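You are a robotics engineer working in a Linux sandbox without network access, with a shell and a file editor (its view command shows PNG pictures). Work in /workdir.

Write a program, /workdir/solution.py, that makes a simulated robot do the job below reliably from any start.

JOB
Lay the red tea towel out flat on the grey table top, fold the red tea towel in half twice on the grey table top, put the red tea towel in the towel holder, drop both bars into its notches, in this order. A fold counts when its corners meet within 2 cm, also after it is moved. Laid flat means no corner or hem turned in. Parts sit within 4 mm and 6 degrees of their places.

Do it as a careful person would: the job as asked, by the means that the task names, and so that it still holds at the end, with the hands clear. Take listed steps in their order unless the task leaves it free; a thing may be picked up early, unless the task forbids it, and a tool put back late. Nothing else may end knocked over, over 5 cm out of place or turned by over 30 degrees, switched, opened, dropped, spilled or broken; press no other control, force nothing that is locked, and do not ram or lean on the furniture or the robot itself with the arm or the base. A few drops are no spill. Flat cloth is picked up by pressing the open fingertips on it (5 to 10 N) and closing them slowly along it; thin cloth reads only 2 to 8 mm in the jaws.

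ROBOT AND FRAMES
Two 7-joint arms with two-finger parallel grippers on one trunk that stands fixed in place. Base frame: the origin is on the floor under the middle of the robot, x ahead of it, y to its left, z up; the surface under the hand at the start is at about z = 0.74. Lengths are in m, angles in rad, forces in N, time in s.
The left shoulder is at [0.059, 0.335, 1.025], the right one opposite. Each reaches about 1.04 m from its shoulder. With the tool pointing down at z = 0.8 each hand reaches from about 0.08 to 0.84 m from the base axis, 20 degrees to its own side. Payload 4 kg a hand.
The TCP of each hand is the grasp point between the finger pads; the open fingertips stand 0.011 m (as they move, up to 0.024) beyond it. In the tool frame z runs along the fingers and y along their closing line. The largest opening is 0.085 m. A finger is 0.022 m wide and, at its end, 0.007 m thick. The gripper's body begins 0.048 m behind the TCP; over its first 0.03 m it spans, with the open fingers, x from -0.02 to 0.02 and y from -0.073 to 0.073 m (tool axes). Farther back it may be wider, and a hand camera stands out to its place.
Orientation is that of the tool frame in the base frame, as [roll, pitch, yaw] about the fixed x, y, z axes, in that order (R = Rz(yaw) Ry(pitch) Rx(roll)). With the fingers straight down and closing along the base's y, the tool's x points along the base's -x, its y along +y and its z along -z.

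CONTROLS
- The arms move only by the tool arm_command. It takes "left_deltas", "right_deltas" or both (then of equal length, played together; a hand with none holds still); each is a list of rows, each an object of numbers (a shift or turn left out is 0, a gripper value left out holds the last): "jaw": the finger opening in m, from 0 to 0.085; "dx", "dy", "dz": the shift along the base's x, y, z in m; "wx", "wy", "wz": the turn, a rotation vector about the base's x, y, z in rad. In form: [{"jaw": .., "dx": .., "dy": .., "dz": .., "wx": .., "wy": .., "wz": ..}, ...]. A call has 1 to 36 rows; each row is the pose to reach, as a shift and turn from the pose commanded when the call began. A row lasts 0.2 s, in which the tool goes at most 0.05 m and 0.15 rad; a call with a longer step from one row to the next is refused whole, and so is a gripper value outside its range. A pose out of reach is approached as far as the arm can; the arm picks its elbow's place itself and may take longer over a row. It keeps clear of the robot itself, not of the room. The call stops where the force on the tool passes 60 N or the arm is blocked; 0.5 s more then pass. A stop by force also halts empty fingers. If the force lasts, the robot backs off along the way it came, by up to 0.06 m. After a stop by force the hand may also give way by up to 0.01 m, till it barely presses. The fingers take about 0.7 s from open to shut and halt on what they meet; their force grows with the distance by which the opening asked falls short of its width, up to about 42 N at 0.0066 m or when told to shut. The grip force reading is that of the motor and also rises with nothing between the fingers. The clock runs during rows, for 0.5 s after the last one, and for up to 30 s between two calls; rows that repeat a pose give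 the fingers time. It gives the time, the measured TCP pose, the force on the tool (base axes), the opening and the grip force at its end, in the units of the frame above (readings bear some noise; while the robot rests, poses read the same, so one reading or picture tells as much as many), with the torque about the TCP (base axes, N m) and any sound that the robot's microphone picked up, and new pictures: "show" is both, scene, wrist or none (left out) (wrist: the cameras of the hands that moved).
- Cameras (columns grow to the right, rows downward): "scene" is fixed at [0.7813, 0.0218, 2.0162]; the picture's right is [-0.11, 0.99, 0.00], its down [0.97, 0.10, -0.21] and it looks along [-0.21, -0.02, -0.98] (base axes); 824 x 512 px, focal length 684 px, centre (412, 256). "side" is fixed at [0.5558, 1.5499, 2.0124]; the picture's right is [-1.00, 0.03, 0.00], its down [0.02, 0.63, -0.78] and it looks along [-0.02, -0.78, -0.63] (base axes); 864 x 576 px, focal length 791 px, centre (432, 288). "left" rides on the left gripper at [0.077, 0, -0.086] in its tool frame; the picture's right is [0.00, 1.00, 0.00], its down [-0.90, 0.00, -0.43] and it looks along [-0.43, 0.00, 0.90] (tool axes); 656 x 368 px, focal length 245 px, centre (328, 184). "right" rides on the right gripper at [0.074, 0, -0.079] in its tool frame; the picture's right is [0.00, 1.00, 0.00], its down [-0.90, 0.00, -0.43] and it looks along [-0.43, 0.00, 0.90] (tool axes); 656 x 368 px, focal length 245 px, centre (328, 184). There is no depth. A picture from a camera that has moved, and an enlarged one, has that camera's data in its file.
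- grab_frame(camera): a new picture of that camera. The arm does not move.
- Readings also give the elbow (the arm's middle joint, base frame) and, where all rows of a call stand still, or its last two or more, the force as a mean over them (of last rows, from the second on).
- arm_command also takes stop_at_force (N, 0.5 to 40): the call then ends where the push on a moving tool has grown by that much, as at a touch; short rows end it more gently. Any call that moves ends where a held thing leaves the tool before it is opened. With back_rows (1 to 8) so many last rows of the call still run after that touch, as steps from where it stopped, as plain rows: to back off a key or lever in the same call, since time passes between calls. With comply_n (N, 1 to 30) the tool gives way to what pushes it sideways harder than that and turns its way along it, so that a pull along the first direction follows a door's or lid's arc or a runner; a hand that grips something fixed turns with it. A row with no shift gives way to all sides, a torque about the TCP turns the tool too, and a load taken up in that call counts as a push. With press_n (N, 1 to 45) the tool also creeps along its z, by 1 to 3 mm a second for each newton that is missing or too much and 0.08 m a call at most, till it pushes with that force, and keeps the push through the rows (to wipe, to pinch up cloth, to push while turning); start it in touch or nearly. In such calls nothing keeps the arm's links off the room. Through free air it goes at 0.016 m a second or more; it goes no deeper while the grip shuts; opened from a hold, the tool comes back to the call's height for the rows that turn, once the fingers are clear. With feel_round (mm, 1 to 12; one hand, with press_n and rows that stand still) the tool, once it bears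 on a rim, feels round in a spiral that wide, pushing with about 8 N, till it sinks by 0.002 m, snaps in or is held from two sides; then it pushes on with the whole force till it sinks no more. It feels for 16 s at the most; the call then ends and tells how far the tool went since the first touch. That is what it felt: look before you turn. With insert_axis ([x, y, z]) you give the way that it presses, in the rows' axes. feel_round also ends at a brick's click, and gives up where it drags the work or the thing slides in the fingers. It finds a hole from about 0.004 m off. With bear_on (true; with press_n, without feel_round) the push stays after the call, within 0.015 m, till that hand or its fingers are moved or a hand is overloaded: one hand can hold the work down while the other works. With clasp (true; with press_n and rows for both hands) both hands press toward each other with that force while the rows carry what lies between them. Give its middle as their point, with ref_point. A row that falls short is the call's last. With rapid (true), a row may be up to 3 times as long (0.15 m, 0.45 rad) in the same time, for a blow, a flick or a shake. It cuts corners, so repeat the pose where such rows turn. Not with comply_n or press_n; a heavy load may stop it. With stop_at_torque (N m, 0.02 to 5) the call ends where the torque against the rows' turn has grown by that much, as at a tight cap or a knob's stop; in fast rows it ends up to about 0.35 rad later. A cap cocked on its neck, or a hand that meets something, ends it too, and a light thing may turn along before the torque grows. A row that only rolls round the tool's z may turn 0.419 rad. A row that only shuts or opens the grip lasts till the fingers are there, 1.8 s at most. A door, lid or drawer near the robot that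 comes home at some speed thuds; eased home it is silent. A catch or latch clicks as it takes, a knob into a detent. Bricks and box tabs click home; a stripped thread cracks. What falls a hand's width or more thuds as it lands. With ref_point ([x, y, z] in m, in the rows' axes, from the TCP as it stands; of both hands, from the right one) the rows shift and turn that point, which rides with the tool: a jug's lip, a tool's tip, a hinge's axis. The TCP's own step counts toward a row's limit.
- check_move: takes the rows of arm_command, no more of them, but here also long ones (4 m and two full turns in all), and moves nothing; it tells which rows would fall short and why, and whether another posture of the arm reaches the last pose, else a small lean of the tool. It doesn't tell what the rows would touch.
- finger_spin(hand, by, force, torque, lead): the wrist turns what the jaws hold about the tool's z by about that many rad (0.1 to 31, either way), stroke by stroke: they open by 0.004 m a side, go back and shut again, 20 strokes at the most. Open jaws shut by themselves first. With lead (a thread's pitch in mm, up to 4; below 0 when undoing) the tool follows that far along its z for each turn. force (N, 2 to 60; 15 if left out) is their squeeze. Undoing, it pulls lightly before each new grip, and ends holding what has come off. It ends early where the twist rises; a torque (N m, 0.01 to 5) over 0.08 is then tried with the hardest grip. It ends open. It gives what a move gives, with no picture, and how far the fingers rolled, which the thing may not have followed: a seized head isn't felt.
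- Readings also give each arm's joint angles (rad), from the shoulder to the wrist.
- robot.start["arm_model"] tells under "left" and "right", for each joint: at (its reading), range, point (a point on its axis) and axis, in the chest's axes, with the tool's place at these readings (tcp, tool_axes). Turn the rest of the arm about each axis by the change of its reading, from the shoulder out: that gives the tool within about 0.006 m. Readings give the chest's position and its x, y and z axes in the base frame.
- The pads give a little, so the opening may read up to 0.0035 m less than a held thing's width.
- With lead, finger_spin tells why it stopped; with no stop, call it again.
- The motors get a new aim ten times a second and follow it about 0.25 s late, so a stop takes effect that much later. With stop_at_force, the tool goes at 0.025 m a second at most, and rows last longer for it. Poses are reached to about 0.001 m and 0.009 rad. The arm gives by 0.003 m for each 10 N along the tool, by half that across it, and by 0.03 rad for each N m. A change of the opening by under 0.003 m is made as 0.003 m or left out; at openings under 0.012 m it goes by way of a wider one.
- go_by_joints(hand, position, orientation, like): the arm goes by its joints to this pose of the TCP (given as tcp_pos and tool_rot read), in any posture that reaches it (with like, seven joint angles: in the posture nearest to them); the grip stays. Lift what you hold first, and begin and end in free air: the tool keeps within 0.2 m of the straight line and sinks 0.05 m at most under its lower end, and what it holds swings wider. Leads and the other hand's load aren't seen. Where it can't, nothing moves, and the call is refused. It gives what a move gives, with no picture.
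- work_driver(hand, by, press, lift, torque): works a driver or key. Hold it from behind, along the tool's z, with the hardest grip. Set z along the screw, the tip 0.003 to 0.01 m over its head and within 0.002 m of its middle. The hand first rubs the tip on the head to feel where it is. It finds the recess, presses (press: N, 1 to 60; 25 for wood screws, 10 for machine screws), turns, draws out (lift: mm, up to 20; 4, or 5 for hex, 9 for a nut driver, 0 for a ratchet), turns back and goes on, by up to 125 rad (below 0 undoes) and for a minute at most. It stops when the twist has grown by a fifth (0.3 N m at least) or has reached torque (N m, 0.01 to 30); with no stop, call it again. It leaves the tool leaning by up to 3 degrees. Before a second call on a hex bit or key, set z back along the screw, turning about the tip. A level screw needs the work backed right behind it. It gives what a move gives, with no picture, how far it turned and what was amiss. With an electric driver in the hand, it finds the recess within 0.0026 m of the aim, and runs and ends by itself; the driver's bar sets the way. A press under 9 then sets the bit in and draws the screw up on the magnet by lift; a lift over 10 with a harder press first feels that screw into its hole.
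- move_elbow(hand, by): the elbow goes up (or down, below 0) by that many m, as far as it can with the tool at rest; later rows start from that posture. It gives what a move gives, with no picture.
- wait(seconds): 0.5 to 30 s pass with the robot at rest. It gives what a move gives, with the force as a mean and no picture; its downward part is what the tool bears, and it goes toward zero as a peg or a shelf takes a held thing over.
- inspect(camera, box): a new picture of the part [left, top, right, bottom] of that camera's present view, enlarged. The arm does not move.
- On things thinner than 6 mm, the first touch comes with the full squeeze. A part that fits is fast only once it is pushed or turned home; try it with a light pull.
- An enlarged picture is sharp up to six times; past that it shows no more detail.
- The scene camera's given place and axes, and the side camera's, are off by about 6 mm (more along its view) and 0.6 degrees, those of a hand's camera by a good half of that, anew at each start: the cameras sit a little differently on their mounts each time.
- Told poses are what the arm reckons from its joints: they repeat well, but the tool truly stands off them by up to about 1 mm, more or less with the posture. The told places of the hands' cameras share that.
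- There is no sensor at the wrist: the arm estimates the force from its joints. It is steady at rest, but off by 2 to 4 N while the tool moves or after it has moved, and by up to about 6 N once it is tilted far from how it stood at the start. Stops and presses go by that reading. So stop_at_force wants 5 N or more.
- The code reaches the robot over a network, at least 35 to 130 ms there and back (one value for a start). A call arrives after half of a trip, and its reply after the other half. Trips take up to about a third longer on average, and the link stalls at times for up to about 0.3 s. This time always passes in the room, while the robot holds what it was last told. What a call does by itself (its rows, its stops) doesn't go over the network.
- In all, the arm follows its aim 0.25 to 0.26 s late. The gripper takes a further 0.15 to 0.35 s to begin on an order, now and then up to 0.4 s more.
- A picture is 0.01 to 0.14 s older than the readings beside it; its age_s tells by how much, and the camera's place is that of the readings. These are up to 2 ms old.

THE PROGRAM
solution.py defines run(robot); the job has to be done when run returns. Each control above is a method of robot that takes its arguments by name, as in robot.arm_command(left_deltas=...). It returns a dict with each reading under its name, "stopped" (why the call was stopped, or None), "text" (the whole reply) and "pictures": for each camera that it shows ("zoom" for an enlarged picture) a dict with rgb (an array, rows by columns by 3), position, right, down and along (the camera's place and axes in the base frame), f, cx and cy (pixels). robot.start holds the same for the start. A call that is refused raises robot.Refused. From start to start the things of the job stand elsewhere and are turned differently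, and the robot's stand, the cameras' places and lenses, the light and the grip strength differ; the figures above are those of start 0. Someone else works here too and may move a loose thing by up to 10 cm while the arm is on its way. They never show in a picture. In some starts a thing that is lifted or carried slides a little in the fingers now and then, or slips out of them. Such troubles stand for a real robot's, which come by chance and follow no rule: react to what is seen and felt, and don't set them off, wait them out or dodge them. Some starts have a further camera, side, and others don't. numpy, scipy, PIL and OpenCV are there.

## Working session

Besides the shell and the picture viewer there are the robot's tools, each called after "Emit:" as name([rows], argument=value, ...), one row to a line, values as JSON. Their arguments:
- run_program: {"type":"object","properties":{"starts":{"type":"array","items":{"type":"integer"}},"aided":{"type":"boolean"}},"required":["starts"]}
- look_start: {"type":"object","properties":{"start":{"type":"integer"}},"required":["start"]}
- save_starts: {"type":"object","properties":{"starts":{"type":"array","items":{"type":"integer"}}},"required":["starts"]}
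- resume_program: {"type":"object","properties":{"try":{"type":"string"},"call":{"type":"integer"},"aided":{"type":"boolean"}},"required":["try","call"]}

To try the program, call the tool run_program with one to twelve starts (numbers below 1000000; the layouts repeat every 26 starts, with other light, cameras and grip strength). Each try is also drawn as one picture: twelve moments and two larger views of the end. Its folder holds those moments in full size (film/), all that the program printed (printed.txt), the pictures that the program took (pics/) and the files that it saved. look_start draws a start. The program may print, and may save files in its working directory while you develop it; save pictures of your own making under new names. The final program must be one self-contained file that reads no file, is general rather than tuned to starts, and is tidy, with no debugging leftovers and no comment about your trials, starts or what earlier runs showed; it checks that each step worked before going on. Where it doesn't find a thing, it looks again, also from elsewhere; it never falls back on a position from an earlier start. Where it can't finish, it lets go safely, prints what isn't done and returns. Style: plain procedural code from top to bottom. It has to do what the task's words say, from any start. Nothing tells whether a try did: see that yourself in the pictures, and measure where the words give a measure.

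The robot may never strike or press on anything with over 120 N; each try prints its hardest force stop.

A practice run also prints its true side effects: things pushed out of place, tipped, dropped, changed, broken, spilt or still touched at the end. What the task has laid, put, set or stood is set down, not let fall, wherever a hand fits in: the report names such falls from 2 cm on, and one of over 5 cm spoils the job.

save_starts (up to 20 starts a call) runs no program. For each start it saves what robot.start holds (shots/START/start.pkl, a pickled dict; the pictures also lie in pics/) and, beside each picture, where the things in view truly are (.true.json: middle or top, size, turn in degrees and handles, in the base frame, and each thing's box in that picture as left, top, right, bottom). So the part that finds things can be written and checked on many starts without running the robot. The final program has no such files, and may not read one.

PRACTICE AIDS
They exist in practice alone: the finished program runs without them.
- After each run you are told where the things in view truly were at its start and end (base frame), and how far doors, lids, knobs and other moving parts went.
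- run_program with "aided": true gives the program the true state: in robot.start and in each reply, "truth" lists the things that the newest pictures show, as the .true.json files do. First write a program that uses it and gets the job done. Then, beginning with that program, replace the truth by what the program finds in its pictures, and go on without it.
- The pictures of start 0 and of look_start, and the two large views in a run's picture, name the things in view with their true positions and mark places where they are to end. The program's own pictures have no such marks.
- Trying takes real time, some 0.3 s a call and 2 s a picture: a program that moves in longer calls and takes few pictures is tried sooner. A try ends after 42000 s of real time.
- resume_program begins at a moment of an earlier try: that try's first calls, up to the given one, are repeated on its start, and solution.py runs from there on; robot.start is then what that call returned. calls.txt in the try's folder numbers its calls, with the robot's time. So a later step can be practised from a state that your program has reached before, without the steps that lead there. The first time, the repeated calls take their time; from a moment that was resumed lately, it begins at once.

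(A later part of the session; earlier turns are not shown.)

```bash
cd /workdir; cat cloth.py
```

```text
# ---------------------------------------------------------------- handling cloth

def finger_short(jaw):
    """How far the open fingertips stay behind the place of the shut ones."""
    return 0.013 * (jaw / 0.085) ** 2.3


def level_lean(hand, xy, yaw, most=0.5):
    """A lean about the closing line that reaches xy, so that both fingertips meet the table together."""
    return reach_lean(hand, at(xy, 0.0), way=along(yaw), most=most)


def side_yaw(hand):
    """The yaw at which the hand's camera stands toward the other hand."""
    return math.pi - SIDE[hand] * math.pi / 2


def zone_view(pics, height=0.002):
    table = S["table"]
    return cloth_view(pics, np.array([table["near"] - 0.03, table["middle"] - 0.42]), np.array([table["far"], table["left"] + 0.03]), height)


def survey_pictures(x=None):
    """Looks at the free part of the table with both hands' cameras."""
    table = S["table"]
    x = table["front"] + 0.13 if x is None else x
    return list(look({h: {**over(h, np.array([x, table["middle"] + SIDE[h] * 0.16]), side_yaw(h), 0.47), "jaw": 0.085} for h in HANDS}).values())


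def survey():
    pics = survey_pictures()
    view = zone_view(pics)
    show("survey", view, find_tips(view) if view else (), pics=pics); st("survey")
    if view is None:
        raise Retry("the towel is not seen")
    return {**view, "pics": pics}


def tip_again(view, tip):
    """The tip as a closer view shows it: the like tip nearest to it, or else the outline's end in its direction."""
    tips = [t for t in find_tips(view) if norm(t["point"] - tip["point"]) < 0.035 and t["inward"] @ tip["inward"] > 0.5]
    if tips:
        return min(tips, key=lambda t: norm(t["point"] - tip["point"]))
    offsets = view["outline"] - tip["point"]
    close = view["free"] & (np.linalg.norm(offsets, axis=1) < 0.06)
    index = np.argmin(offsets @ tip["inward"] + 0.3 * np.abs(offsets @ across(tip["inward"])) + ~close)
    return {**tip, "point": view["outline"][index]} if close.any() else None


def corner_again(view, corner):
    """The corner as a closer view shows it."""
    tips = [t for t in find_tips(view) if t["clean"]] + [corner_toward(view, -corner["inward"])]
    return next((t for t in tips if t and norm(t["point"] - corner["point"]) < 0.03), corner if off_outline(view, corner["point"]) < corner["blunt"] + 0.008 else None)


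def close_look(aims, find):
    """Looks closely at a tip with each hand, (tip, yaw) for each, and gives the tips as they are found from there."""
    pics = look({h: {**over(h, t["point"] + 0.02 * t["inward"], yaw, 0.225, 0.24), "jaw": 0.07} for h, (t, yaw) in aims.items()})
    found = {}
    for hand, (tip, _) in aims.items():
        view = cloth_view([pics[hand]], tip["point"] - 0.14, tip["point"] + 0.14)
        found[hand] = view and find(view, tip)
        show("close" + hand[0], view, marks=[tip["point"]] + ([found[hand]["point"]] if found[hand] else []), pics=[pics[hand]])
        if not found[hand]:
            raise Retry("the towel is not where it was")
    return found


def find_mount(pics, xy):
    """The shift and turn of a hand's camera at which its pictures of the spread towel round xy agree best."""
    x, y = np.meshgrid(*(np.arange(c - 0.18, c + 0.18, 0.003) for c in xy), indexing="ij")
    grid = np.stack([x, y, np.full_like(x, TOP + 0.002)], -1)
    doubt, fix = np.array([0.004, 0.004, 0.012, 0.006, 0.006, 0.006]), np.zeros(6)

    def misfit(fix, blur, shown=None):
        rgb, seen = map(np.array, zip(*(sample(remounted(pic, fix * doubt), grid) for pic in pics)))
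        shown = ndimage.binary_erosion(seen, np.ones((1, 4 * blur + 1, 4 * blur + 1))) if shown is None else shown
        red = ndimage.gaussian_filter(np.log((rgb[..., 0] + 6) / (rgb[..., 1] + 6)), (0, blur, blur))
        return (red - (red * shown).sum(0) / np.maximum(shown.sum(0), 1))[shown], shown

    for blur in (4, 4, 4, 3, 3, 2, 2, 1, 1, 1, 1):
        error, shown = misfit(fix, blur)
        slopes = np.array([(misfit(fix + 0.1 * step, blur, shown)[0] - error) / 0.1 for step in np.eye(6)])
        weighted = slopes / (error.var() + error ** 2) / (60 * blur ** 2)
        fix = fix - np.linalg.solve(weighted @ slopes.T + np.eye(6), weighted @ error + fix)
    log("mount", (fix * doubt).round(4).tolist(), float(error.std()))
    return fix * doubt if np.abs(fix).max() < 4 else np.zeros(6)


def calibrate(view):
    """Finds how the hands' cameras sit on their mounts, from pictures of the spread towel at several yaws and heights."""
    spots = {h: view["middle"] + [0.0, SIDE[h] * 0.16] for h in HANDS}
    shots = [look({h: over(h, spots[h], side_yaw(h) + SIDE[h] * by, height, 0.2) for h in HANDS})
             for by, height in ((0.0, 0.26), (math.pi / 2, 0.3), (math.pi, 0.26), (math.pi, 0.44), (math.pi / 2, 0.44))]
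    pickle.dump((shots, view["pics"], spots), open("calib.pkl", "wb"))
    S["mount"] = {h: find_mount([shot[h] for shot in shots] + [pic], spots[h]) for h, pic in zip(HANDS, view["pics"])}
    S["calibrated"] = True


def edge_from(view, origin, way, band=0.03):
    """How far the outline lies from origin along way."""
    line = view["outline"] - origin
    far = line @ way
    far = far[(np.abs(line @ across(way)) < band) & (far > 0)]
    return float(np.median(far)) if len(far) else 0.0


def outline_box(view, way):
    """The rectangle that fits the outline, its length about along way, and how far the outline falls short of it or spills over it."""
    angle = math.radians(cv2.minAreaRect(view["outline"].astype(np.float32))[2])
    way, middle = along(heading(way) + wrap(angle - heading(way), math.pi / 2)), view["middle"]
    for _ in range(3):
        ahead, behind = (edge_from(view, middle, s * way, 0.06) for s in (1, -1))
        length, middle = ahead + behind, middle + way * (ahead - behind) / 2
        cuts = [middle + s * way * 0.33 * length for s in (1, -1)]
        sides = np.array([[edge_from(view, cut, s * across(way), 0.12 * length) for s in (1, -1)] for cut in cuts])
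        cuts = [cut + across(way) * (left - right) / 2 for cut, (left, right) in zip(cuts, sides)]
        middle, way, breadth = np.mean(cuts, 0), unit(cuts[0] - cuts[1]), sides.sum() / 2
    own = (view["outline"] - middle) @ np.array([way, across(way)]).T
    out = np.max(np.abs(own) - [length / 2, breadth / 2], axis=1)
    blunt = [np.min(np.linalg.norm(own - [u * length / 2, v * breadth / 2], axis=1)) for u in (-1, 1) for v in (-1, 1)]
    box = {"view": view, "middle": middle, "way": way, "length": length, "breadth": breadth, "short": max(-out.min(), 0.7 * max(blunt)), "spill": out.max()}
    log("box", middle, round(math.degrees(heading(way)), 1), *(round(float(box[k]), 4) for k in ("length", "breadth", "short", "spill")), np.array(blunt), np.ptp(own, axis=0), "free", float(view["free"].mean()))
    return box


def measure(view, height):
    """Looks at both ends of the spread towel from close above; gives the rectangle that fits it."""
    box = outline_box(view, [0.0, 1.0])
    by = heading(box["way"]) - math.pi / 2
    pics = look({h: over(h, box["middle"] + SIDE[h] * box["way"] * 0.2, side_yaw(h) + by, 0.27, 0.2) for h in HANDS})
    pics = view["pics"] + list(pics.values())
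    view = zone_view(pics, height)
    if view is None:
        raise Retry("the towel is not where it was")
    show("measure", view, pics=pics); log("gaps", gaps())
    return outline_box(view, box["way"])


def pinch(jobs):
    """Takes the cloth's edge: the inner finger stays pressed on the cloth, and the outer one comes in from just off it.

    A job is (edge, inward, depth, yaw)."""
    goals, ways = {}, {}
    for hand, (edge, inward, depth, yaw) in jobs.items():
        closing, gap = across(along(yaw)) * np.sign(across(along(yaw)) @ inward), depth + 0.012
        xy = edge + depth * inward - closing * gap / 2
        lean = reach_lean(hand, at(xy, 0.0), way=along(yaw), most=0.75)
        lean = reach_lean(hand, at(xy, 0.0)) if lean is None else lean
        if lean is None:
            raise Retry("the towel is out of reach")
        low = 0.007 - finger_short(gap) + 0.011 * math.sin(norm(lean))
        goals[hand] = [{"tip": at(xy, 0.06), "yaw": yaw, "lean": lean, "jaw": gap}, {"tip": at(xy, 0.018)}, {"tip": at(xy, low)}]
        ways[hand] = np.r_[closing * gap / 2, 0.0]
    move(goals, speed=0.18)
    parts = np.r_[np.ones(4), np.linspace(1, 0, 8), 0.0]
    play({h: [{**S[h], "jaw": S[h]["jaw"] * k, "tip": S[h]["tip"] + (1 - k) * way} for k in parts] for h, way in ways.items()}, press_n=7)
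    st("shut")
    return all(width(hand) > FIRM for hand in jobs)


def lifts(hands):
    """Lifts what the hands have pinched a little; if one has no firm hold, they set it down again and let go."""
    spots = {h: S[h]["tip"] for h in hands}
    if all(width(hand) > FIRM for hand in hands):
        try:
            move({h: {"tip": at(spots[h], 0.075)} for h in hands}, speed=0.13, hold=1)
        except Retry as why:
            log("   lift:", str(why)[:70], [width(h) for h in hands])
        if all(holds(hand) for hand in hands):
            return True
        move({h: {"tip": at(spots[h], 0.012)} for h in hands}, speed=0.13)
    log("weak")
    let_go(hands)
    return False


def check_hold(*hands):
    for hand in hands:
        if not holds(hand):
            raise Retry("the %s hand is empty" % hand)


def let_go(hands=HANDS, jaw=0.04):
    """Opens the hands where they are and lifts them clear."""
    move({h: [{"jaw": jaw}, {}, {}, {}, {"tip": at(S[h]["tip"], max(0.1, S[h]["tip"][2] - TOP))}] for h in hands})


def put_down():
    """Draws whatever cloth still hangs from the hands well onto the table, and lets go."""
    hands = [h for h in HANDS if holds(h) and S[h]["tip"][2] > TOP + 0.05]
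    if len(hands) == 1:
        hand, table = hands[0], S["table"]
        move({OTHER[hand]: [{"jaw": 0.04}, {"tip": S[OTHER[hand]]["tip"] + [0.0, -SIDE[hand] * 0.1, 0.08]}, park(OTHER[hand], table["middle"])]})
        move({hand: [{"tip": at([table["front"] + x, table["middle"]], z), "lean": (0.0, 0.0)} for x, z in ((0.1, 0.55), (0.2, 0.2), (0.3, 0.04))]})
    elif hands:
        shift = at([S["table"]["front"] + 0.25, S["table"]["middle"]], 0.04) - (S["left"]["tip"] + S["right"]["tip"]) / 2
        move({h: [{"tip": S[h]["tip"] + shift * [0.5, 1.0, 0.0]}, {"tip": S[h]["tip"] + shift}] for h in HANDS})
    let_go()


def recover():
    """Puts down what is held; arms that have got into an awkward posture first go back to the one they began in."""
    for _ in range(2):
        try:
            put_down()
            if all(abs(joints_of(hand)[2]) < 1.3 for hand in HANDS):
                return
        except Retry as why:
            log("   recover:", str(why)[:70])
        go_home()


def pull_taut(most):
    """Draws the hands apart along y until the cloth pulls; gives the span."""
    span = abs(S["left"]["tip"][1] - S["right"]["tip"][1])
    if most > span:
        move({h: {"tip": S[h]["tip"] + [0.0, SIDE[h] * (most - span) / 2, 0.0]} for h in HANDS}, speed=0.025, stop_at_force=5)
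    check_hold(*HANDS)
    return norm(tip_of("left") - tip_of("right"))


def pair(x, height, span, y=None, **more):
    """Goals for two hands that hold a line along y."""
    y = S["table"]["middle"] if y is None else y
    return {h: {"tip": at([x, y + SIDE[h] * span / 2], height), **more} for h in HANDS}


def together(*pairs):
    return {h: [p[h] for p in pairs] for h in HANDS}


def tip_yaw(hand, tip):
    """The yaw that pinches a tip so that the cloth will face the other hand at yaw pi, and how far reach turns it aside."""
    middle = heading(at(tip["point"], 0.0) - SHOULDER[hand]) + math.pi
    for by in sorted(np.arange(-3.1, 3.11, 0.1), key=abs):
        yaw = middle + wrap(heading(tip["inward"]) - SIDE[hand] * math.pi / 2 + by - middle)
        if abs(yaw - middle) < math.pi - 0.25 and level_lean(hand, tip["point"], yaw) is not None:
            return yaw, abs(by)
    return middle, math.pi


def take_tip(hand, tip):
    """Pinches a tip of the towel along its middle line."""
    for depth in (0.04, 0.046, 0.052):
        tip = close_look({hand: (tip, tip_yaw(hand, tip)[0])}, tip_again)[hand]
        pinch({hand: (tip["point"], tip["inward"], depth, tip_yaw(hand, tip)[0])})
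        if lifts([hand]):
            return
    raise Retry("a tip of the towel cannot be pinched")


def park(hand, y):
    """The goal where a hand waits while the other one works round y."""
    y = SIDE[hand] * max(SIDE[hand] * y + 0.33, 0.1)
    return {"tip": at([S["table"]["front"] + 0.02, y], 0.25), "lean": (0.0, 0.0), "yaw": math.pi}


def draw_in(span, length, end, low=0.01, y=None):
    """Lets the held cloth hang beyond the table's near edge and draws it in over that edge, until the hands are at x = end."""
    near = S["table"]["near"]
    legs = [pair(x, z, span, y) for x, z in ((near - 0.04, length + 0.04), (near - 0.04, max(0.08, length - 0.13)), (near + 0.04, 0.065),
                                               (min(near + 0.13, end - 0.03), max(low, 0.028)), (end - 0.01, max(low, 0.016)), (end, low))]
    for leg in legs:
        for hand in HANDS:
            leg[hand]["lean"] = (0.0, 0.0)
    move(together(*legs[:2]), speed=0.2); st("over")
    check_hold(*HANDS)
    move(together(*legs[2:]), speed=0.17)
    check_hold(*HANDS); st("laid")


def free_end(pic, held):
    """The tip of a strip of towel that lies farthest from where it is held; None if the picture does not show that end."""
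    view = zone_view([pic])
    if view is None:
        return None
    tips = find_tips(view)
    show("strip", view, tips, pics=[pic])
    far = np.linalg.norm(view["outline"] - held, axis=1) * (view["outline"][:, 0] < held[0])
    tips = [t for t in tips if t["point"][0] < held[0] and norm(t["point"] - held) > far.max() - 0.05]
    if not tips and view["free"][(far.argmax() + np.arange(-12, 13)) % len(far)].all():
        tips = [tip_at(view, far.argmax())]
    return max(tips, key=lambda t: norm(t["point"] - held) + 0.04 * t["clean"], default=None)


def take_lowest(holder):
    """Hangs the towel from one hand, draws it in over the table's edge and takes its free end with the other hand."""
    near, middle = S["table"]["near"], S["table"]["middle"]
    taker, side = OTHER[holder], SIDE[holder]
    y = np.clip(0.0, middle - 0.15, middle + 0.15)
    move({holder: [{"tip": at(S[holder]["tip"], 0.2), "lean": (0.0, 0.0)}, {"tip": at([near + 0.12, y], 0.6), "yaw": side_yaw(holder)}],
          taker: park(taker, y)})
    check_hold(holder); st("hang")
    move({holder: [{"tip": at([max(near - 0.07, 0.19), y], height)} for height in (0.6, 0.4)]}, speed=0.2); st("over")
    spot = np.array([near + 0.12, y + side * 0.03])
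    reply = move({holder: [{"tip": at([near + 0.1, y + side * 0.03], 0.3)}, {"tip": at([near + 0.43, y + side * 0.15], 0.3)}, {}],
                  taker: [{}, {"yaw": side_yaw(holder), "jaw": 0.06}, over(taker, spot, side_yaw(holder), 0.307)]}, speed=0.2, show="wrist")
    check_hold(holder); st("strip")
    tip = free_end(reply["pictures"][taker], S[holder]["tip"][:2])
    if tip is None:
        tip = free_end(look({taker: {**over(taker, spot + [0.08, 0.0], side_yaw(taker), 0.307), "jaw": 0.085}})[taker], S[holder]["tip"][:2])
    if tip is None:
        raise Retry("the towel's free end is not seen")
    take_tip(taker, tip)


def stretch(height, slack, most):
    """Raises both hands with the cloth between them and pulls it taut; gives the span."""
    hang = pair(S["table"]["near"] + 0.08, height, slack, lean=(0.0, 0.0), yaw=math.pi)
    move(hang)
    return pull_taut(most) - 0.007


def lay_diagonal():
    """Lays the towel down doubled along the line between the hands. Gives the span, and the hand at which the upper layer's long hem ends."""
    table = S["table"]
    span = stretch(0.33, 0.4, 0.6)
    log("diagonal span", span); st("taut")
    end = max(table["near"] + 0.33, 0.62)
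    draw_in(span, 0.29, end, 0.045, table["middle"] + 0.015)
    pics = [grab(hand) for hand in HANDS]
    view = zone_view(pics)
    spots = [np.array([end - x, table["middle"] + 0.015 + y]) for x in (0.06, 0.1) for y in (-0.1, -0.05, 0.0, 0.05, 0.1)]
    twist = sum(weave_match(view, spot, [0.0, 1.0]) for spot in spots) if view else 0j
    show("twist", view, marks=spots, pics=pics); log("twist", twist)
    return span, "left" if twist.imag < 0 else "right"


def hand_over(hand):
    """Sets one hand's end of the towel down and lifts that hand."""
    move({hand: {"tip": at(S[hand]["tip"][:2] - [0.0, SIDE[hand] * 0.025], 0.014)}}, speed=0.1)
    let_go([hand])


def take_peak(hand):
    """Takes the corner of the upper layer that lies on this hand's side; False if no flat corner is there."""
    held = S[OTHER[hand]]["tip"][:2]
    spot = held + [-0.26, SIDE[hand] * 0.39]
    yaw = side_yaw(OTHER[hand])
    pic = look({hand: {**over(hand, spot, yaw, 0.357), "jaw": 0.07}})[hand]
    view = zone_view([pic])
    tips = find_tips(view) if view else []
    show("peak", view, tips, pics=[pic])
    tips = [t for t in tips if norm(t["point"] - spot) < 0.1 and t["angle"] < 2.0 and t["weave"] > 0.3]
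    if tips:
        take_tip(hand, max(tips, key=lambda t: norm(t["point"] - held)))
    return bool(tips)


def open_out(view, tried):
    """Finds a diagonal by letting the towel hang, goes on from there to a long hem, and lays the towel down from that."""
    def merit(choice):
        hand, tip = choice
        return (0.5 * tip["clean"] + tip["plain"] - tip["bulk"] + 4 * norm(tip["point"] - view["middle"]) + 1.5 * tip["point"][0]
                - 0.7 * tip_yaw(hand, tip)[1] - norm(tip["point"] - SHOULDER[hand][:2]) - sum(norm(tip["point"] - p) < 0.04 for p in tried))

    tips = find_tips(view) or [tip_at(view, np.argmax(view["outline"] @ along(a))) for a in range(6)]
    holder, tip = max(((h, t) for h in HANDS for t in tips), key=merit)
    tried.append(tip["point"])
    move({OTHER[holder]: park(OTHER[holder], tip["point"][1])})
    take_tip(holder, tip)
    for _ in range(4):
        take_lowest(holder)
        span, keeper = lay_diagonal()
        diagonal = span > math.hypot(LONG, SHORT) - (0.05 if keeper == holder else 0.1)
        holder = keeper if diagonal else OTHER[holder]
        hand_over(OTHER[holder])
        if diagonal and take_peak(OTHER[holder]):
            span = stretch(0.39, 0.38, LONG)
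            log("hem span", span); st("taut")
            draw_in(span, SHORT, S["table"]["front"] + SHORT - 0.015, 0.014)
            break
    let_go()


def hem_corners(view, side):
    """The corners of the near (side -1) or far (side 1) long hem, by hand; None if no such hem lies about along y."""
    ends = {h: corner_toward(view, np.array([side, SIDE[h]])) for h in HANDS}
    if all(ends.values()):
        left, right = (ends[h]["point"] for h in HANDS)
        straight = all(off_outline(view, p) < 0.045 for p in np.linspace(left, right, 12))
        if straight and unit(left - right)[1] > 0.75 and LONG - 0.06 < norm(left - right) < LONG + 0.025:
            return ends
    return None


def lay_from_hem(ends, deeper):
    """Takes the near hem by its corners, lets the towel hang from it, and draws it in over the table's edge."""
    way = unit(ends["left"]["point"] - ends["right"]["point"])
    yaws = {h: side_yaw(h) + heading(way) - math.pi / 2 for h in HANDS}
    ends = close_look({h: (ends[h], yaws[h]) for h in HANDS}, corner_again)
    pinch({h: (ends[h]["point"] - SIDE[h] * 0.014 * way, -across(way), 0.033 + deeper, yaws[h]) for h in HANDS})
    if not lifts(HANDS):
        return False
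    span = norm(S["left"]["tip"] - S["right"]["tip"])
    move({h: {**goal, "yaw": side_yaw(h)} for h, goal in pair(S["table"]["near"] + 0.08, SHORT + 0.04, span - 0.004, lean=(0.0, 0.0)).items()})
    check_hold(*HANDS)
    draw_in(span - 0.002, SHORT, S["table"]["front"] + SHORT - 0.02, 0.008)
    move({h: [{"jaw": 0.04, "tip": S[h]["tip"] + [0.018, 0.0, 0.0]}, {}, {}, {}, {"tip": S[h]["tip"] + [0.055, 0.0, 0.0]}] for h in HANDS}, speed=0.08)
    let_go()
    return True


def fingertip(hand, xy, height):
    """The goal at which the nearly shut fingers end so high over the table."""
    lean = reach_lean(hand, at(xy, 0.0))
    if lean is None:
        raise Retry("the towel is out of reach")
    return {"tip": at(xy, height + 0.011 * math.sin(norm(lean))), "yaw": math.pi, "lean": lean, "jaw": 0.006}


def smooth(hand, strokes, middle):
    """Holds the towel's middle down with the other hand and strokes outward over its edge, to open what is turned in."""
    holder, spot = OTHER[hand], middle - [0.0, SIDE[hand] * 0.03]
    move({holder: [fingertip(holder, spot, 0.15), fingertip(holder, spot, 0.15), fingertip(holder, spot, 0.02), fingertip(holder, spot, 0.006)],
          hand: [fingertip(hand, strokes[0][0] + [0.0, SIDE[hand] * 0.06], 0.15), fingertip(hand, strokes[0][0], 0.06)]}, speed=0.2)
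    play({holder: [S[holder]] * 5}, press_n=8, bear_on=True); st("pinned")
    for start, end in strokes:
        move({hand: [fingertip(hand, xy, height) for xy, height in ((start, 0.05), (start, 0.012), (start, GLIDE), (end, GLIDE), (end, 0.05))]}, speed=0.12); st("stroked")
    move({h: {"tip": at(S[h]["tip"], 0.15)} for h in HANDS})


def strokes_for(view, hems, whole):
    """The strokes (start, end) for each hand: over the turned-in corners of these hems, or over both whole short hems."""
    strokes = {}
    for hand in HANDS:
        corners = [hem[hand] for hem in hems if hem]
        strokes[hand] = [(c["point"] + 0.075 * c["inward"], c["point"] - 0.015 * c["inward"]) for c in corners if not c["clean"]]
        if whole and len(corners) == 2:
            far, near = (c["point"] for c in corners)
            outward = SIDE[hand] * across(unit(far - near))
            strokes[hand] += [(p - 0.065 * outward, p + 0.05 * outward) for p in (far + (near - far) * k for k in (0.05, 0.24, 0.5, 0.76, 0.95))]
    return {hand: lines for hand, lines in strokes.items() if lines}


def is_flat(box, blunt):
    hems = [hem_corners(box["view"], side) for side in (1, -1)]
    log("blunt", [[round(c["blunt"], 4) for c in hem.values()] for hem in hems if hem])
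    return (box["length"] > LONG - 0.016 and box["breadth"] > SHORT + 0.003 and max(box["short"], box["spill"]) < 0.0115
            and all(hem and all(corner["blunt"] < blunt for corner in hem.values()) for hem in hems))


def lay_flat():
    """Works on the towel until it lies flat with its long hems along y; gives the rectangle that fits it."""
    lays, misses, tried, settled, smoothed = 0, 0, [], False, False
    while time_left():
        try:
            view = survey()
            spread, near = view["area"] / (LONG * SHORT), hem_corners(view, -1)
            log("spread", spread)
            if spread > 0.8 and not S["calibrated"]:
                calibrate(view)
            elif not near or spread < (0.8 if lays else 0.62) or misses == 3 or lays == 6:
                lays, misses, settled, smoothed = 0, 0, False, False
                open_out(view, tried)
            elif settled and spread > 0.97 and is_flat(box := measure(view, 0.002), 0.015 if smoothed else BLUNT):
                return box
            else:
                box, far = outline_box(view, [0.0, 1.0]), hem_corners(view, 1)
                hems = [far, near] if lays and box["breadth"] > SHORT else [near]
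                strokes = {} if smoothed else strokes_for(view, hems, lays > 2 or box["length"] < LONG - 0.022)
                log("hems", [[round(c["blunt"], 4) for c in hem.values()] for hem in hems if hem], "strokes", {h: len(v) for h, v in strokes.items()})
                for hand, lines in strokes.items():
                    smooth(hand, lines, view["middle"])
                smoothed = bool(strokes)
                if not strokes:
                    settled = lays > 2 or (lays > 0 and spread > 0.98)
                    lays, misses = (lays + 1, 0) if lay_from_hem(near, 0.004 * misses) else (lays, misses + 1)
        except Retry as why:
            log("again:", why)
            misses = min(misses + 1, 3)
            recover()
    raise Trouble("the towel does not lie flat")
```

```bash
cd /workdir; cat fold.py
```

```text
# ---------------------------------------------------------------- folding

def pinch_ridge(spots, closing, gap, base=0.0):
    """Presses both fingertips of each hand on the cloth and shuts them evenly, so that a ridge rises at its spot."""
    goals = {}
    for hand, xy in spots.items():
        yaw = pick_yaw(hand, at(xy, 0.0), closing, near=side_yaw(hand))
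        lean = level_lean(hand, xy, yaw)
        if lean is None:
            raise Retry("the towel is out of reach")
        low = 0.008 - finger_short(gap) + 0.011 * math.sin(norm(lean))
        goals[hand] = [{"tip": at(xy, base + height), "yaw": yaw, "lean": lean, "jaw": gap} for height in (0.06, 0.02, low)]
    move(goals, speed=0.18)
    play({h: [{**S[h], "jaw": gap * k} for k in [1.0] * 6 + list(np.linspace(1, 0, 8)[1:]) + [0.0]] for h in spots}, press_n=8)
    st("shut")


def strip_y():
    """Where along y the doubled towel is laid: as near the robot's middle as the table, the holder and the bars allow."""
    return np.clip(-0.1, S["table"]["right"] + LONG / 2 + 0.03, S["table"]["left"] - LONG / 2 - 0.04)


def stripes(view, spot, way):
    """The towel's redness along a line through spot."""
    return read_off(view, "red", spot + np.arange(-0.04, 0.04, 0.001)[:, None, None] * way + np.arange(-0.015, 0.015, 0.001)[:, None] * across(way)).mean(1)


def stripe_shift(pattern, view, spot, way, reach):
    """How far along way from spot a pattern of stripes fits best."""
    return max(np.arange(-reach, reach, 0.0005), key=lambda shift: np.corrcoef(pattern, stripes(view, spot + shift * way, way))[0, 1])


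def middle_end(box, hand):
    """Where the towel's long middle line meets this hand's end. The stripes are followed from the middle, as the towel may lie bowed."""
    view, way, side = box["view"], SIDE[hand] * box["way"], across(box["way"])
    spot = box["middle"] + side * (edge_from(view, box["middle"], side, 0.05) - edge_from(view, box["middle"], -side, 0.05)) / 2
    pattern = stripes(view, spot, side)
    for _ in range(4):
        spot = spot + way * (box["length"] / 2 - 0.02) / 4
        spot = spot + side * stripe_shift(pattern, view, spot, side, 0.01)
    return spot + way * edge_from(view, spot, way, 0.015)


def first_fold(box):
    """Lifts the flat towel by its long middle line, so that it hangs doubled, and draws it in over the table's edge."""
    way, table, ends = box["way"], S["table"], {h: middle_end(box, h) for h in HANDS}
    log("bow", [round(float((ends[h] - box["middle"]) @ across(way)), 4) for h in HANDS], [round(float((ends[h] - box["middle"]) @ way), 4) for h in HANDS])
    for inset, gap in ((0.016, 0.034), (0.022, 0.04), (0.016, 0.03)):
        pinch_ridge({h: ends[h] - SIDE[h] * inset * way for h in HANDS}, across(way), gap)
        if lifts(HANDS):
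            break
    else:
        raise Retry("the towel's middle cannot be pinched")
    span, y = norm(S["left"]["tip"] - S["right"]["tip"]), strip_y()
    move({h: {**goal, "yaw": side_yaw(h)} for h, goal in pair(box["middle"][0], 0.21, span - 0.006, y).items()}, speed=0.15); st("hang")
    check_hold(*HANDS)
    draw_in(span - 0.003, SHORT / 2, table["front"] + SHORT / 2 - 0.01, 0.01, y)
    let_go(jaw=0.014)


def corner_near(view, guess, u, v):
    """The corner of the outline near guess whose two edges face along u and v."""
    if view is not None:
        inside = guess - 0.045 * u - 0.025 * v
        inside = inside + u * (edge_from(view, inside, u, 0.008) - 0.022)
        corner = inside + 0.022 * u + v * edge_from(view, inside, v, 0.01)
        if norm(corner - guess) < 0.03:
            return corner
    raise Retry("the towel is not where it was")


def corners_of(box):
    """The outline's corners: those behind along the box's way, then those ahead, each with the one on its left first."""
    sides = [(end * box["way"], side * across(box["way"])) for end in (-1, 1) for side in (1, -1)]
    return np.array([corner_near(box["view"], box["middle"] + (u * box["length"] + v * box["breadth"]) / 2, u, v) for u, v in sides])


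def check_shape(box, length, breadth, slack, what):
    """Makes sure that the outline is a rectangle of about that size, as it is only when the layers lie on each other."""
    sides(box, length, breadth, what)
    if max(abs(box["length"] - length), abs(box["breadth"] - breadth), box["short"] - 0.003, box["spill"] - 0.002) > slack:
        raise Retry("the layers of the %s do not lie on each other" % what)


def check_strip(strip, flat):
    """Makes sure that no layer of the doubled towel stands out at its corners."""
    check_shape(strip, flat["length"], flat["breadth"] / 2, 0.01, "first fold")
    near_right, far_right, near_left, far_left = corners_of(strip)
    broadest = max((near - far) @ across(strip["way"]) for near, far in ((near_right, far_right), (near_left, far_left)))
    if broadest > flat["breadth"] / 2 + 0.007 or (near_left - near_right) @ strip["way"] > LONG + 0.006:
        raise Retry("the corners of the first fold do not meet")


def check_stack(stack, flat, slack):
    """Makes sure that the twice folded towel is smooth, and that the stripes of its top layer put that layer's corner on the others."""
    check_shape(stack, flat["length"] / 2, flat["breadth"] / 2, slack, "second fold")
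    view, way = stack["view"], stack["way"] * np.sign(stack["way"][1])
    spots = [stack["middle"] + u * (stack["length"] / 2 - 0.03) * way + v * (stack["breadth"] / 2 - 0.03) * across(way)
             for u in np.linspace(-1, 1, 7) for v in np.linspace(-1, 1, 5)]
    top, bottom, offsets = corner_toward(flat["view"], np.array([1, -1]))["point"], corners_of({**stack, "way": way})[2], []
    for (u, v), (p, q) in zip(itertools.permutations((flat["way"], across(flat["way"]))), itertools.permutations((-way, -across(way)))):
        offsets.append(stripe_shift(stripes(flat["view"], top + 0.06 * u + 0.035 * v, u), view, bottom + 0.06 * p + 0.035 * q, p, 0.0215))
    log("STACK top short", np.array(offsets), "weave", float(min(weave_match(view, spot, way).real for spot in spots)))
    if min(weave_match(view, spot, way).real for spot in spots) < 0.45 or norm(offsets) > 0.011:
        raise Retry("the corners of the second fold do not meet")


def take_end(corner, way):
    """Pinches the right end of the first fold with the right hand; gives how far from the fold's edge it holds."""
    out, yaw = -across(way), heading(way) + math.pi
    for depth in (0.024, 0.03, 0.036):
        pic = look({"right": {**over("right", corner + END_INSET * way, yaw, 0.24, 0.2), "jaw": 0.06}, "left": park("left", corner[1] + LONG / 2)})["right"]
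        view = cloth_view([pic], corner - 0.13, corner + 0.13, 0.006)
        log("corner", corner, corner_near(view, corner, -way, out)); show("fold", view, pics=[pic])
        corner = corner_near(view, corner, -way, out)
        pinch({"right": (corner + END_INSET * way, -out, depth, yaw)})
        if lifts(["right"]):
            return depth
    raise Retry("the doubled towel is not firmly held")


def take_flap(way, hem_length):
    """Swings the held end over like a door, so that its loose corners hang free, and takes those by their faces with the left hand."""
    out, start = -across(way), S["right"]["tip"][:2]
    legs = [{"tip": at(start + ahead * way - back * out, height), "yaw": heading(way) + math.pi - angle, "lean": lean * way} for ahead, back, height, angle, lean in SWING]
    sag = 0.285 + 0.455 * (reach_lean("right", legs[-1]["tip"], legs[-1]["lean"]) @ way)
    corner = legs[-1]["tip"] + np.r_[hem_length * math.sin(sag) * way - 0.008 * out, -hem_length * math.cos(sag)]
    hem, inward, fingers = (np.r_[-math.sin(a) * way, math.cos(a)] for a in (sag - 0.12, sag - 0.12 + math.pi / 2, 0.5 + math.pi / 2))
    grip = {"yaw": heading(way) + 0.35, "lean": (0.5 - math.pi / 2) * way, "jaw": 0.085}
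    move({"right": legs[:3]}, speed=0.15)
    middle = corner + 0.08 * hem + 0.012 * np.r_[out, 0.0]
    move({"right": legs[3:], "left": [{}, {**grip, "tip": middle - 0.1 * fingers}]}, speed=0.15, hold=1); krel("flap", corner); snaps("flap")
    for depth, least in ((0.03, TWO_LAYERS), (0.042, FIRM)):
        check_hold("right")
        move({"left": [{"tip": middle + depth * inward - 0.075 * fingers, "jaw": 0.085}, {"tip": middle + depth * inward}]}, speed=0.12, hold=1); krel("in", corner); snaps("in")
        move({"left": [{"jaw": 0.03}, {}, {"tip": corner + depth * inward}]}, speed=0.08); krel("down", corner)
        move({"left": [{"jaw": 0.0}, {}]}); krel("K", corner); st("K"); snaps("K")
        if width("left") > least:
            return depth
        move({"left": [{"jaw": 0.085}, {}, {}]})
    raise Retry("the hanging corners are not firmly held")


def held_depth(pic, planned):
    """How far the hem lies behind the left hand's fingertips, as the right hand's camera sees it."""
    x, z = np.meshgrid(np.arange(0.014, 0.032, 0.001), np.arange(planned - 0.014, planned + 0.016, 0.0005))
    axes, rgb = tool_pose("left")[1], np.asarray(pic["rgb"], np.float32)
    tinted = {**pic, "rgb": np.dstack(tints(rgb, np.ones(rgb.shape[:2], bool)))}
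    tint, shown = sample(tinted, tip_of("left") + x[..., None] * axes[:, 0] - z[..., None] * axes[:, 2])
    red, yellow, light = np.moveaxis(tint, -1, 0)
    bare = ndimage.binary_opening((red < np.where(light < -0.9, 0.4, 0.1)) | (yellow > 0.6 * red + 0.06), np.ones((4, 1))) & shown
    depths = z[bare.argmax(0), 0][bare.any(0) & (bare.argmax(0) > 2)]
    log("depths", depths, (tc()[2:] - tip_of("left")) @ axes if "truth" in S else "")
    return float(np.median(depths)) + 0.002 if len(depths) > 6 else planned


def second_fold(strip):
    """Carries the right end of the doubled towel over in both hands and lays it on the left end; gives the middle of the stack."""
    way, out = strip["way"], -across(strip["way"])
    near_right, far_right, near_left, far_left = corners_of(strip)
    pinched = take_end(far_right, way)
    breadth = (far_right - near_right) @ out
    depth = take_flap(way, breadth - pinched + 0.005)

    def goals(short, heights, tilt):
        right = at(far_left - (pinched - 0.002) * out - (END_INSET + short) * way, heights[0])
        left = at(near_left + 0.008 * out - (depth + short) * way, heights[1])
        return {"right": {"tip": right, "yaw": heading(way), "lean": reach_lean("right", right, min(0.3, 2 * short) * way, way if short > 0.1 else None)},
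                "left": {"tip": left, "yaw": heading(way) + math.pi / 2, "lean": 0.17 * out - tilt * way}}

    pics = look(goals(0.13, (0.145, 0.16), 0.55)); st("level"); kin()
    check_hold(*HANDS)
    view = cloth_view([pics["left"]], near_left - [0.06, 0.08], np.minimum(near_left + [0.13, 0.06], [2.0, S["table"]["left"]]), 0.008)
    shift = corner_near(view, near_left, way, -out) - near_left
    show("level", view, marks=[near_left, near_left + shift], pics=list(pics.values())); keep("levelr", pics["right"]["rgb"])
    near_left, far_left, depth = near_left + shift, far_left + shift, held_depth(pics["right"], depth)
    log("shift", shift, near_left, "depth", depth)
    move(together(*(goals(*leg) for leg in LANDING)), speed=0.1); st("landed"); kin()
    check_hold(*HANDS)
    left, right, ahead, aside = S["left"]["tip"], S["right"]["tip"], np.r_[way, 0.0], np.r_[out, 0.0]
    move({"left": [{}, {}, {"jaw": 0.022, "tip": left + 0.006 * UP}, {}, {}, {}, {"tip": left + 0.04 * ahead + 0.012 * UP}, {"tip": at(left + 0.06 * ahead, 0.1)}, park("left", near_left[1] - 0.1)],
          "right": [{"jaw": 0.012, "tip": right + 0.002 * aside + 0.001 * UP}, {}, {}, {}, {}, {}, {"tip": at(right + 0.002 * aside, 0.05)}, {"tip": at(right - 0.03 * ahead, 0.12)}]})
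    st("free")
    return (near_left + far_left) / 2 - way * strip["length"] / 4


def see_stack(hand, middle, way, base=0.0):
    """Looks at the twice folded towel from above; gives the rectangle that fits it."""
    for _ in range(4):
        pic = look({hand: {**over(hand, middle, math.pi + wrap(heading(way) - math.pi / 2, math.pi), 0.32, 0.2), "jaw": 0.085}})[hand]
        view = cloth_view([pic], middle - 0.3, middle + 0.3, base + 0.008)
        if view is None:
            break
        show("stack", view, pics=[pic]); log("gaps", gaps())
        if view["free"].all() and norm(view["middle"] - middle) < 0.04:
            return outline_box(view, way)
        middle = view["middle"]
    raise Retry("the folded towel is not seen whole")


def trail(hold, course, end, down):
    """Points (xy, course) on which to lead the towel, like a trailer, until it lies straight along down behind end."""
    axle, path = hold - 0.17 * along(course), []
    while not path or (end - hold) @ along(down) > 0.0025 and len(path) < 250:
        wish = down - math.atan((axle - end) @ across(along(down)) / 0.18)
        hold = hold + 0.005 * along(course + np.clip(3 * wrap(wish - course), -0.6, 0.6))
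        course += wrap(heading(hold - axle) - course)
        axle = hold - 0.17 * along(course)
        path.append((hold, course))
    return path[::-6][::-1]


def into_holder(box):
    """Takes the folded towel by the middle of its second fold and leads it over the holder's side wall, its open end trailing."""
    way, holder = box["way"], S["holder"]
    down = holder[2] - math.pi / 2
    edge = box["middle"] + way * edge_from(box["view"], box["middle"], way, 0.015)
    if not pinch({"right": (edge, -way, 0.02, heading(way) + 1.5 * math.pi)}):
        raise Retry("the folded towel is not firmly held")
    jw("right", "carry")
    end = holder[:2] + along(down) * (box["length"] / 2 - 0.02)
    goals = []
    for i, (xy, course) in enumerate(trail(S["right"]["tip"][:2], heading(way), end, down)):
        height = min(0.03 * (i + 1.5), np.interp(norm(end - xy), [0.0, 0.03, 0.12, 0.2], [0.024, 0.035, 0.065, 0.07]))
        goals.append({"tip": at(xy, height), "yaw": course + 1.5 * math.pi, "lean": (0.0, 0.0)})
    for part in (goals[:2], goals[2:]):
        if part:
            move({"right": part}, speed=0.12); st("carry"); log("gaps", gaps())
        check_hold("right")
    let_go(["right"], jaw=0.03)


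def check_in_holder(flat):
    """Makes sure that the towel lies inside the holder's walls, folded as it was."""
    holder = S["holder"]
    box = see_stack("right", holder[:2], along(holder[2] - math.pi / 2), 0.008); st("in")
    own = (box["view"]["outline"] - holder[:2]) @ np.array([along(holder[2]), across(along(holder[2]))]).T
    if np.any(np.abs(own) > HOLDER / 2 - 0.008):
        raise Retry("the towel does not lie inside the holder")
    check_stack(box, flat, 0.008)


def fetch_back():
    """Lifts the towel out of the holder or off its wall, if it lies there, and puts it on the free part of the table."""
    for _ in range(4):
        holder, _ = see_holder()
        pic = look({"right": over("right", holder[:2] + [0.0, 0.1], math.pi, 0.44, 0.22)})["right"]
        view = cloth_view([pic], holder[:2] - 0.3, holder[:2] + [0.3, 0.55], 0.015)
        show("fetch", view)
        if view is None:
            return
        cells = np.argwhere(view["mask"][::4, ::4]) * 4
        points, depth = cells * view["cell"] + view["low"], ndimage.distance_transform_edt(view["mask"])[tuple(cells.T)] * view["cell"]
        beyond = np.max(np.abs((points - holder[:2]) @ np.array([along(holder[2]), across(along(holder[2]))]).T) - HOLDER / 2, axis=1)
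        if beyond.min() > 0.0:
            return
        best = np.argmax(np.minimum(depth, 0.03) + np.minimum(np.abs(beyond), 0.06))
        move({"left": park("left", S["table"]["middle"])})
        pinch_ridge({"right": points[best]}, [0.0, 1.0], 0.05, 0.016 if beyond[best] < 0 else 0.006)
        if holds("right"):
            move({"right": {"tip": at(points[best], 0.55)}}, speed=0.15)
        put_down()
```

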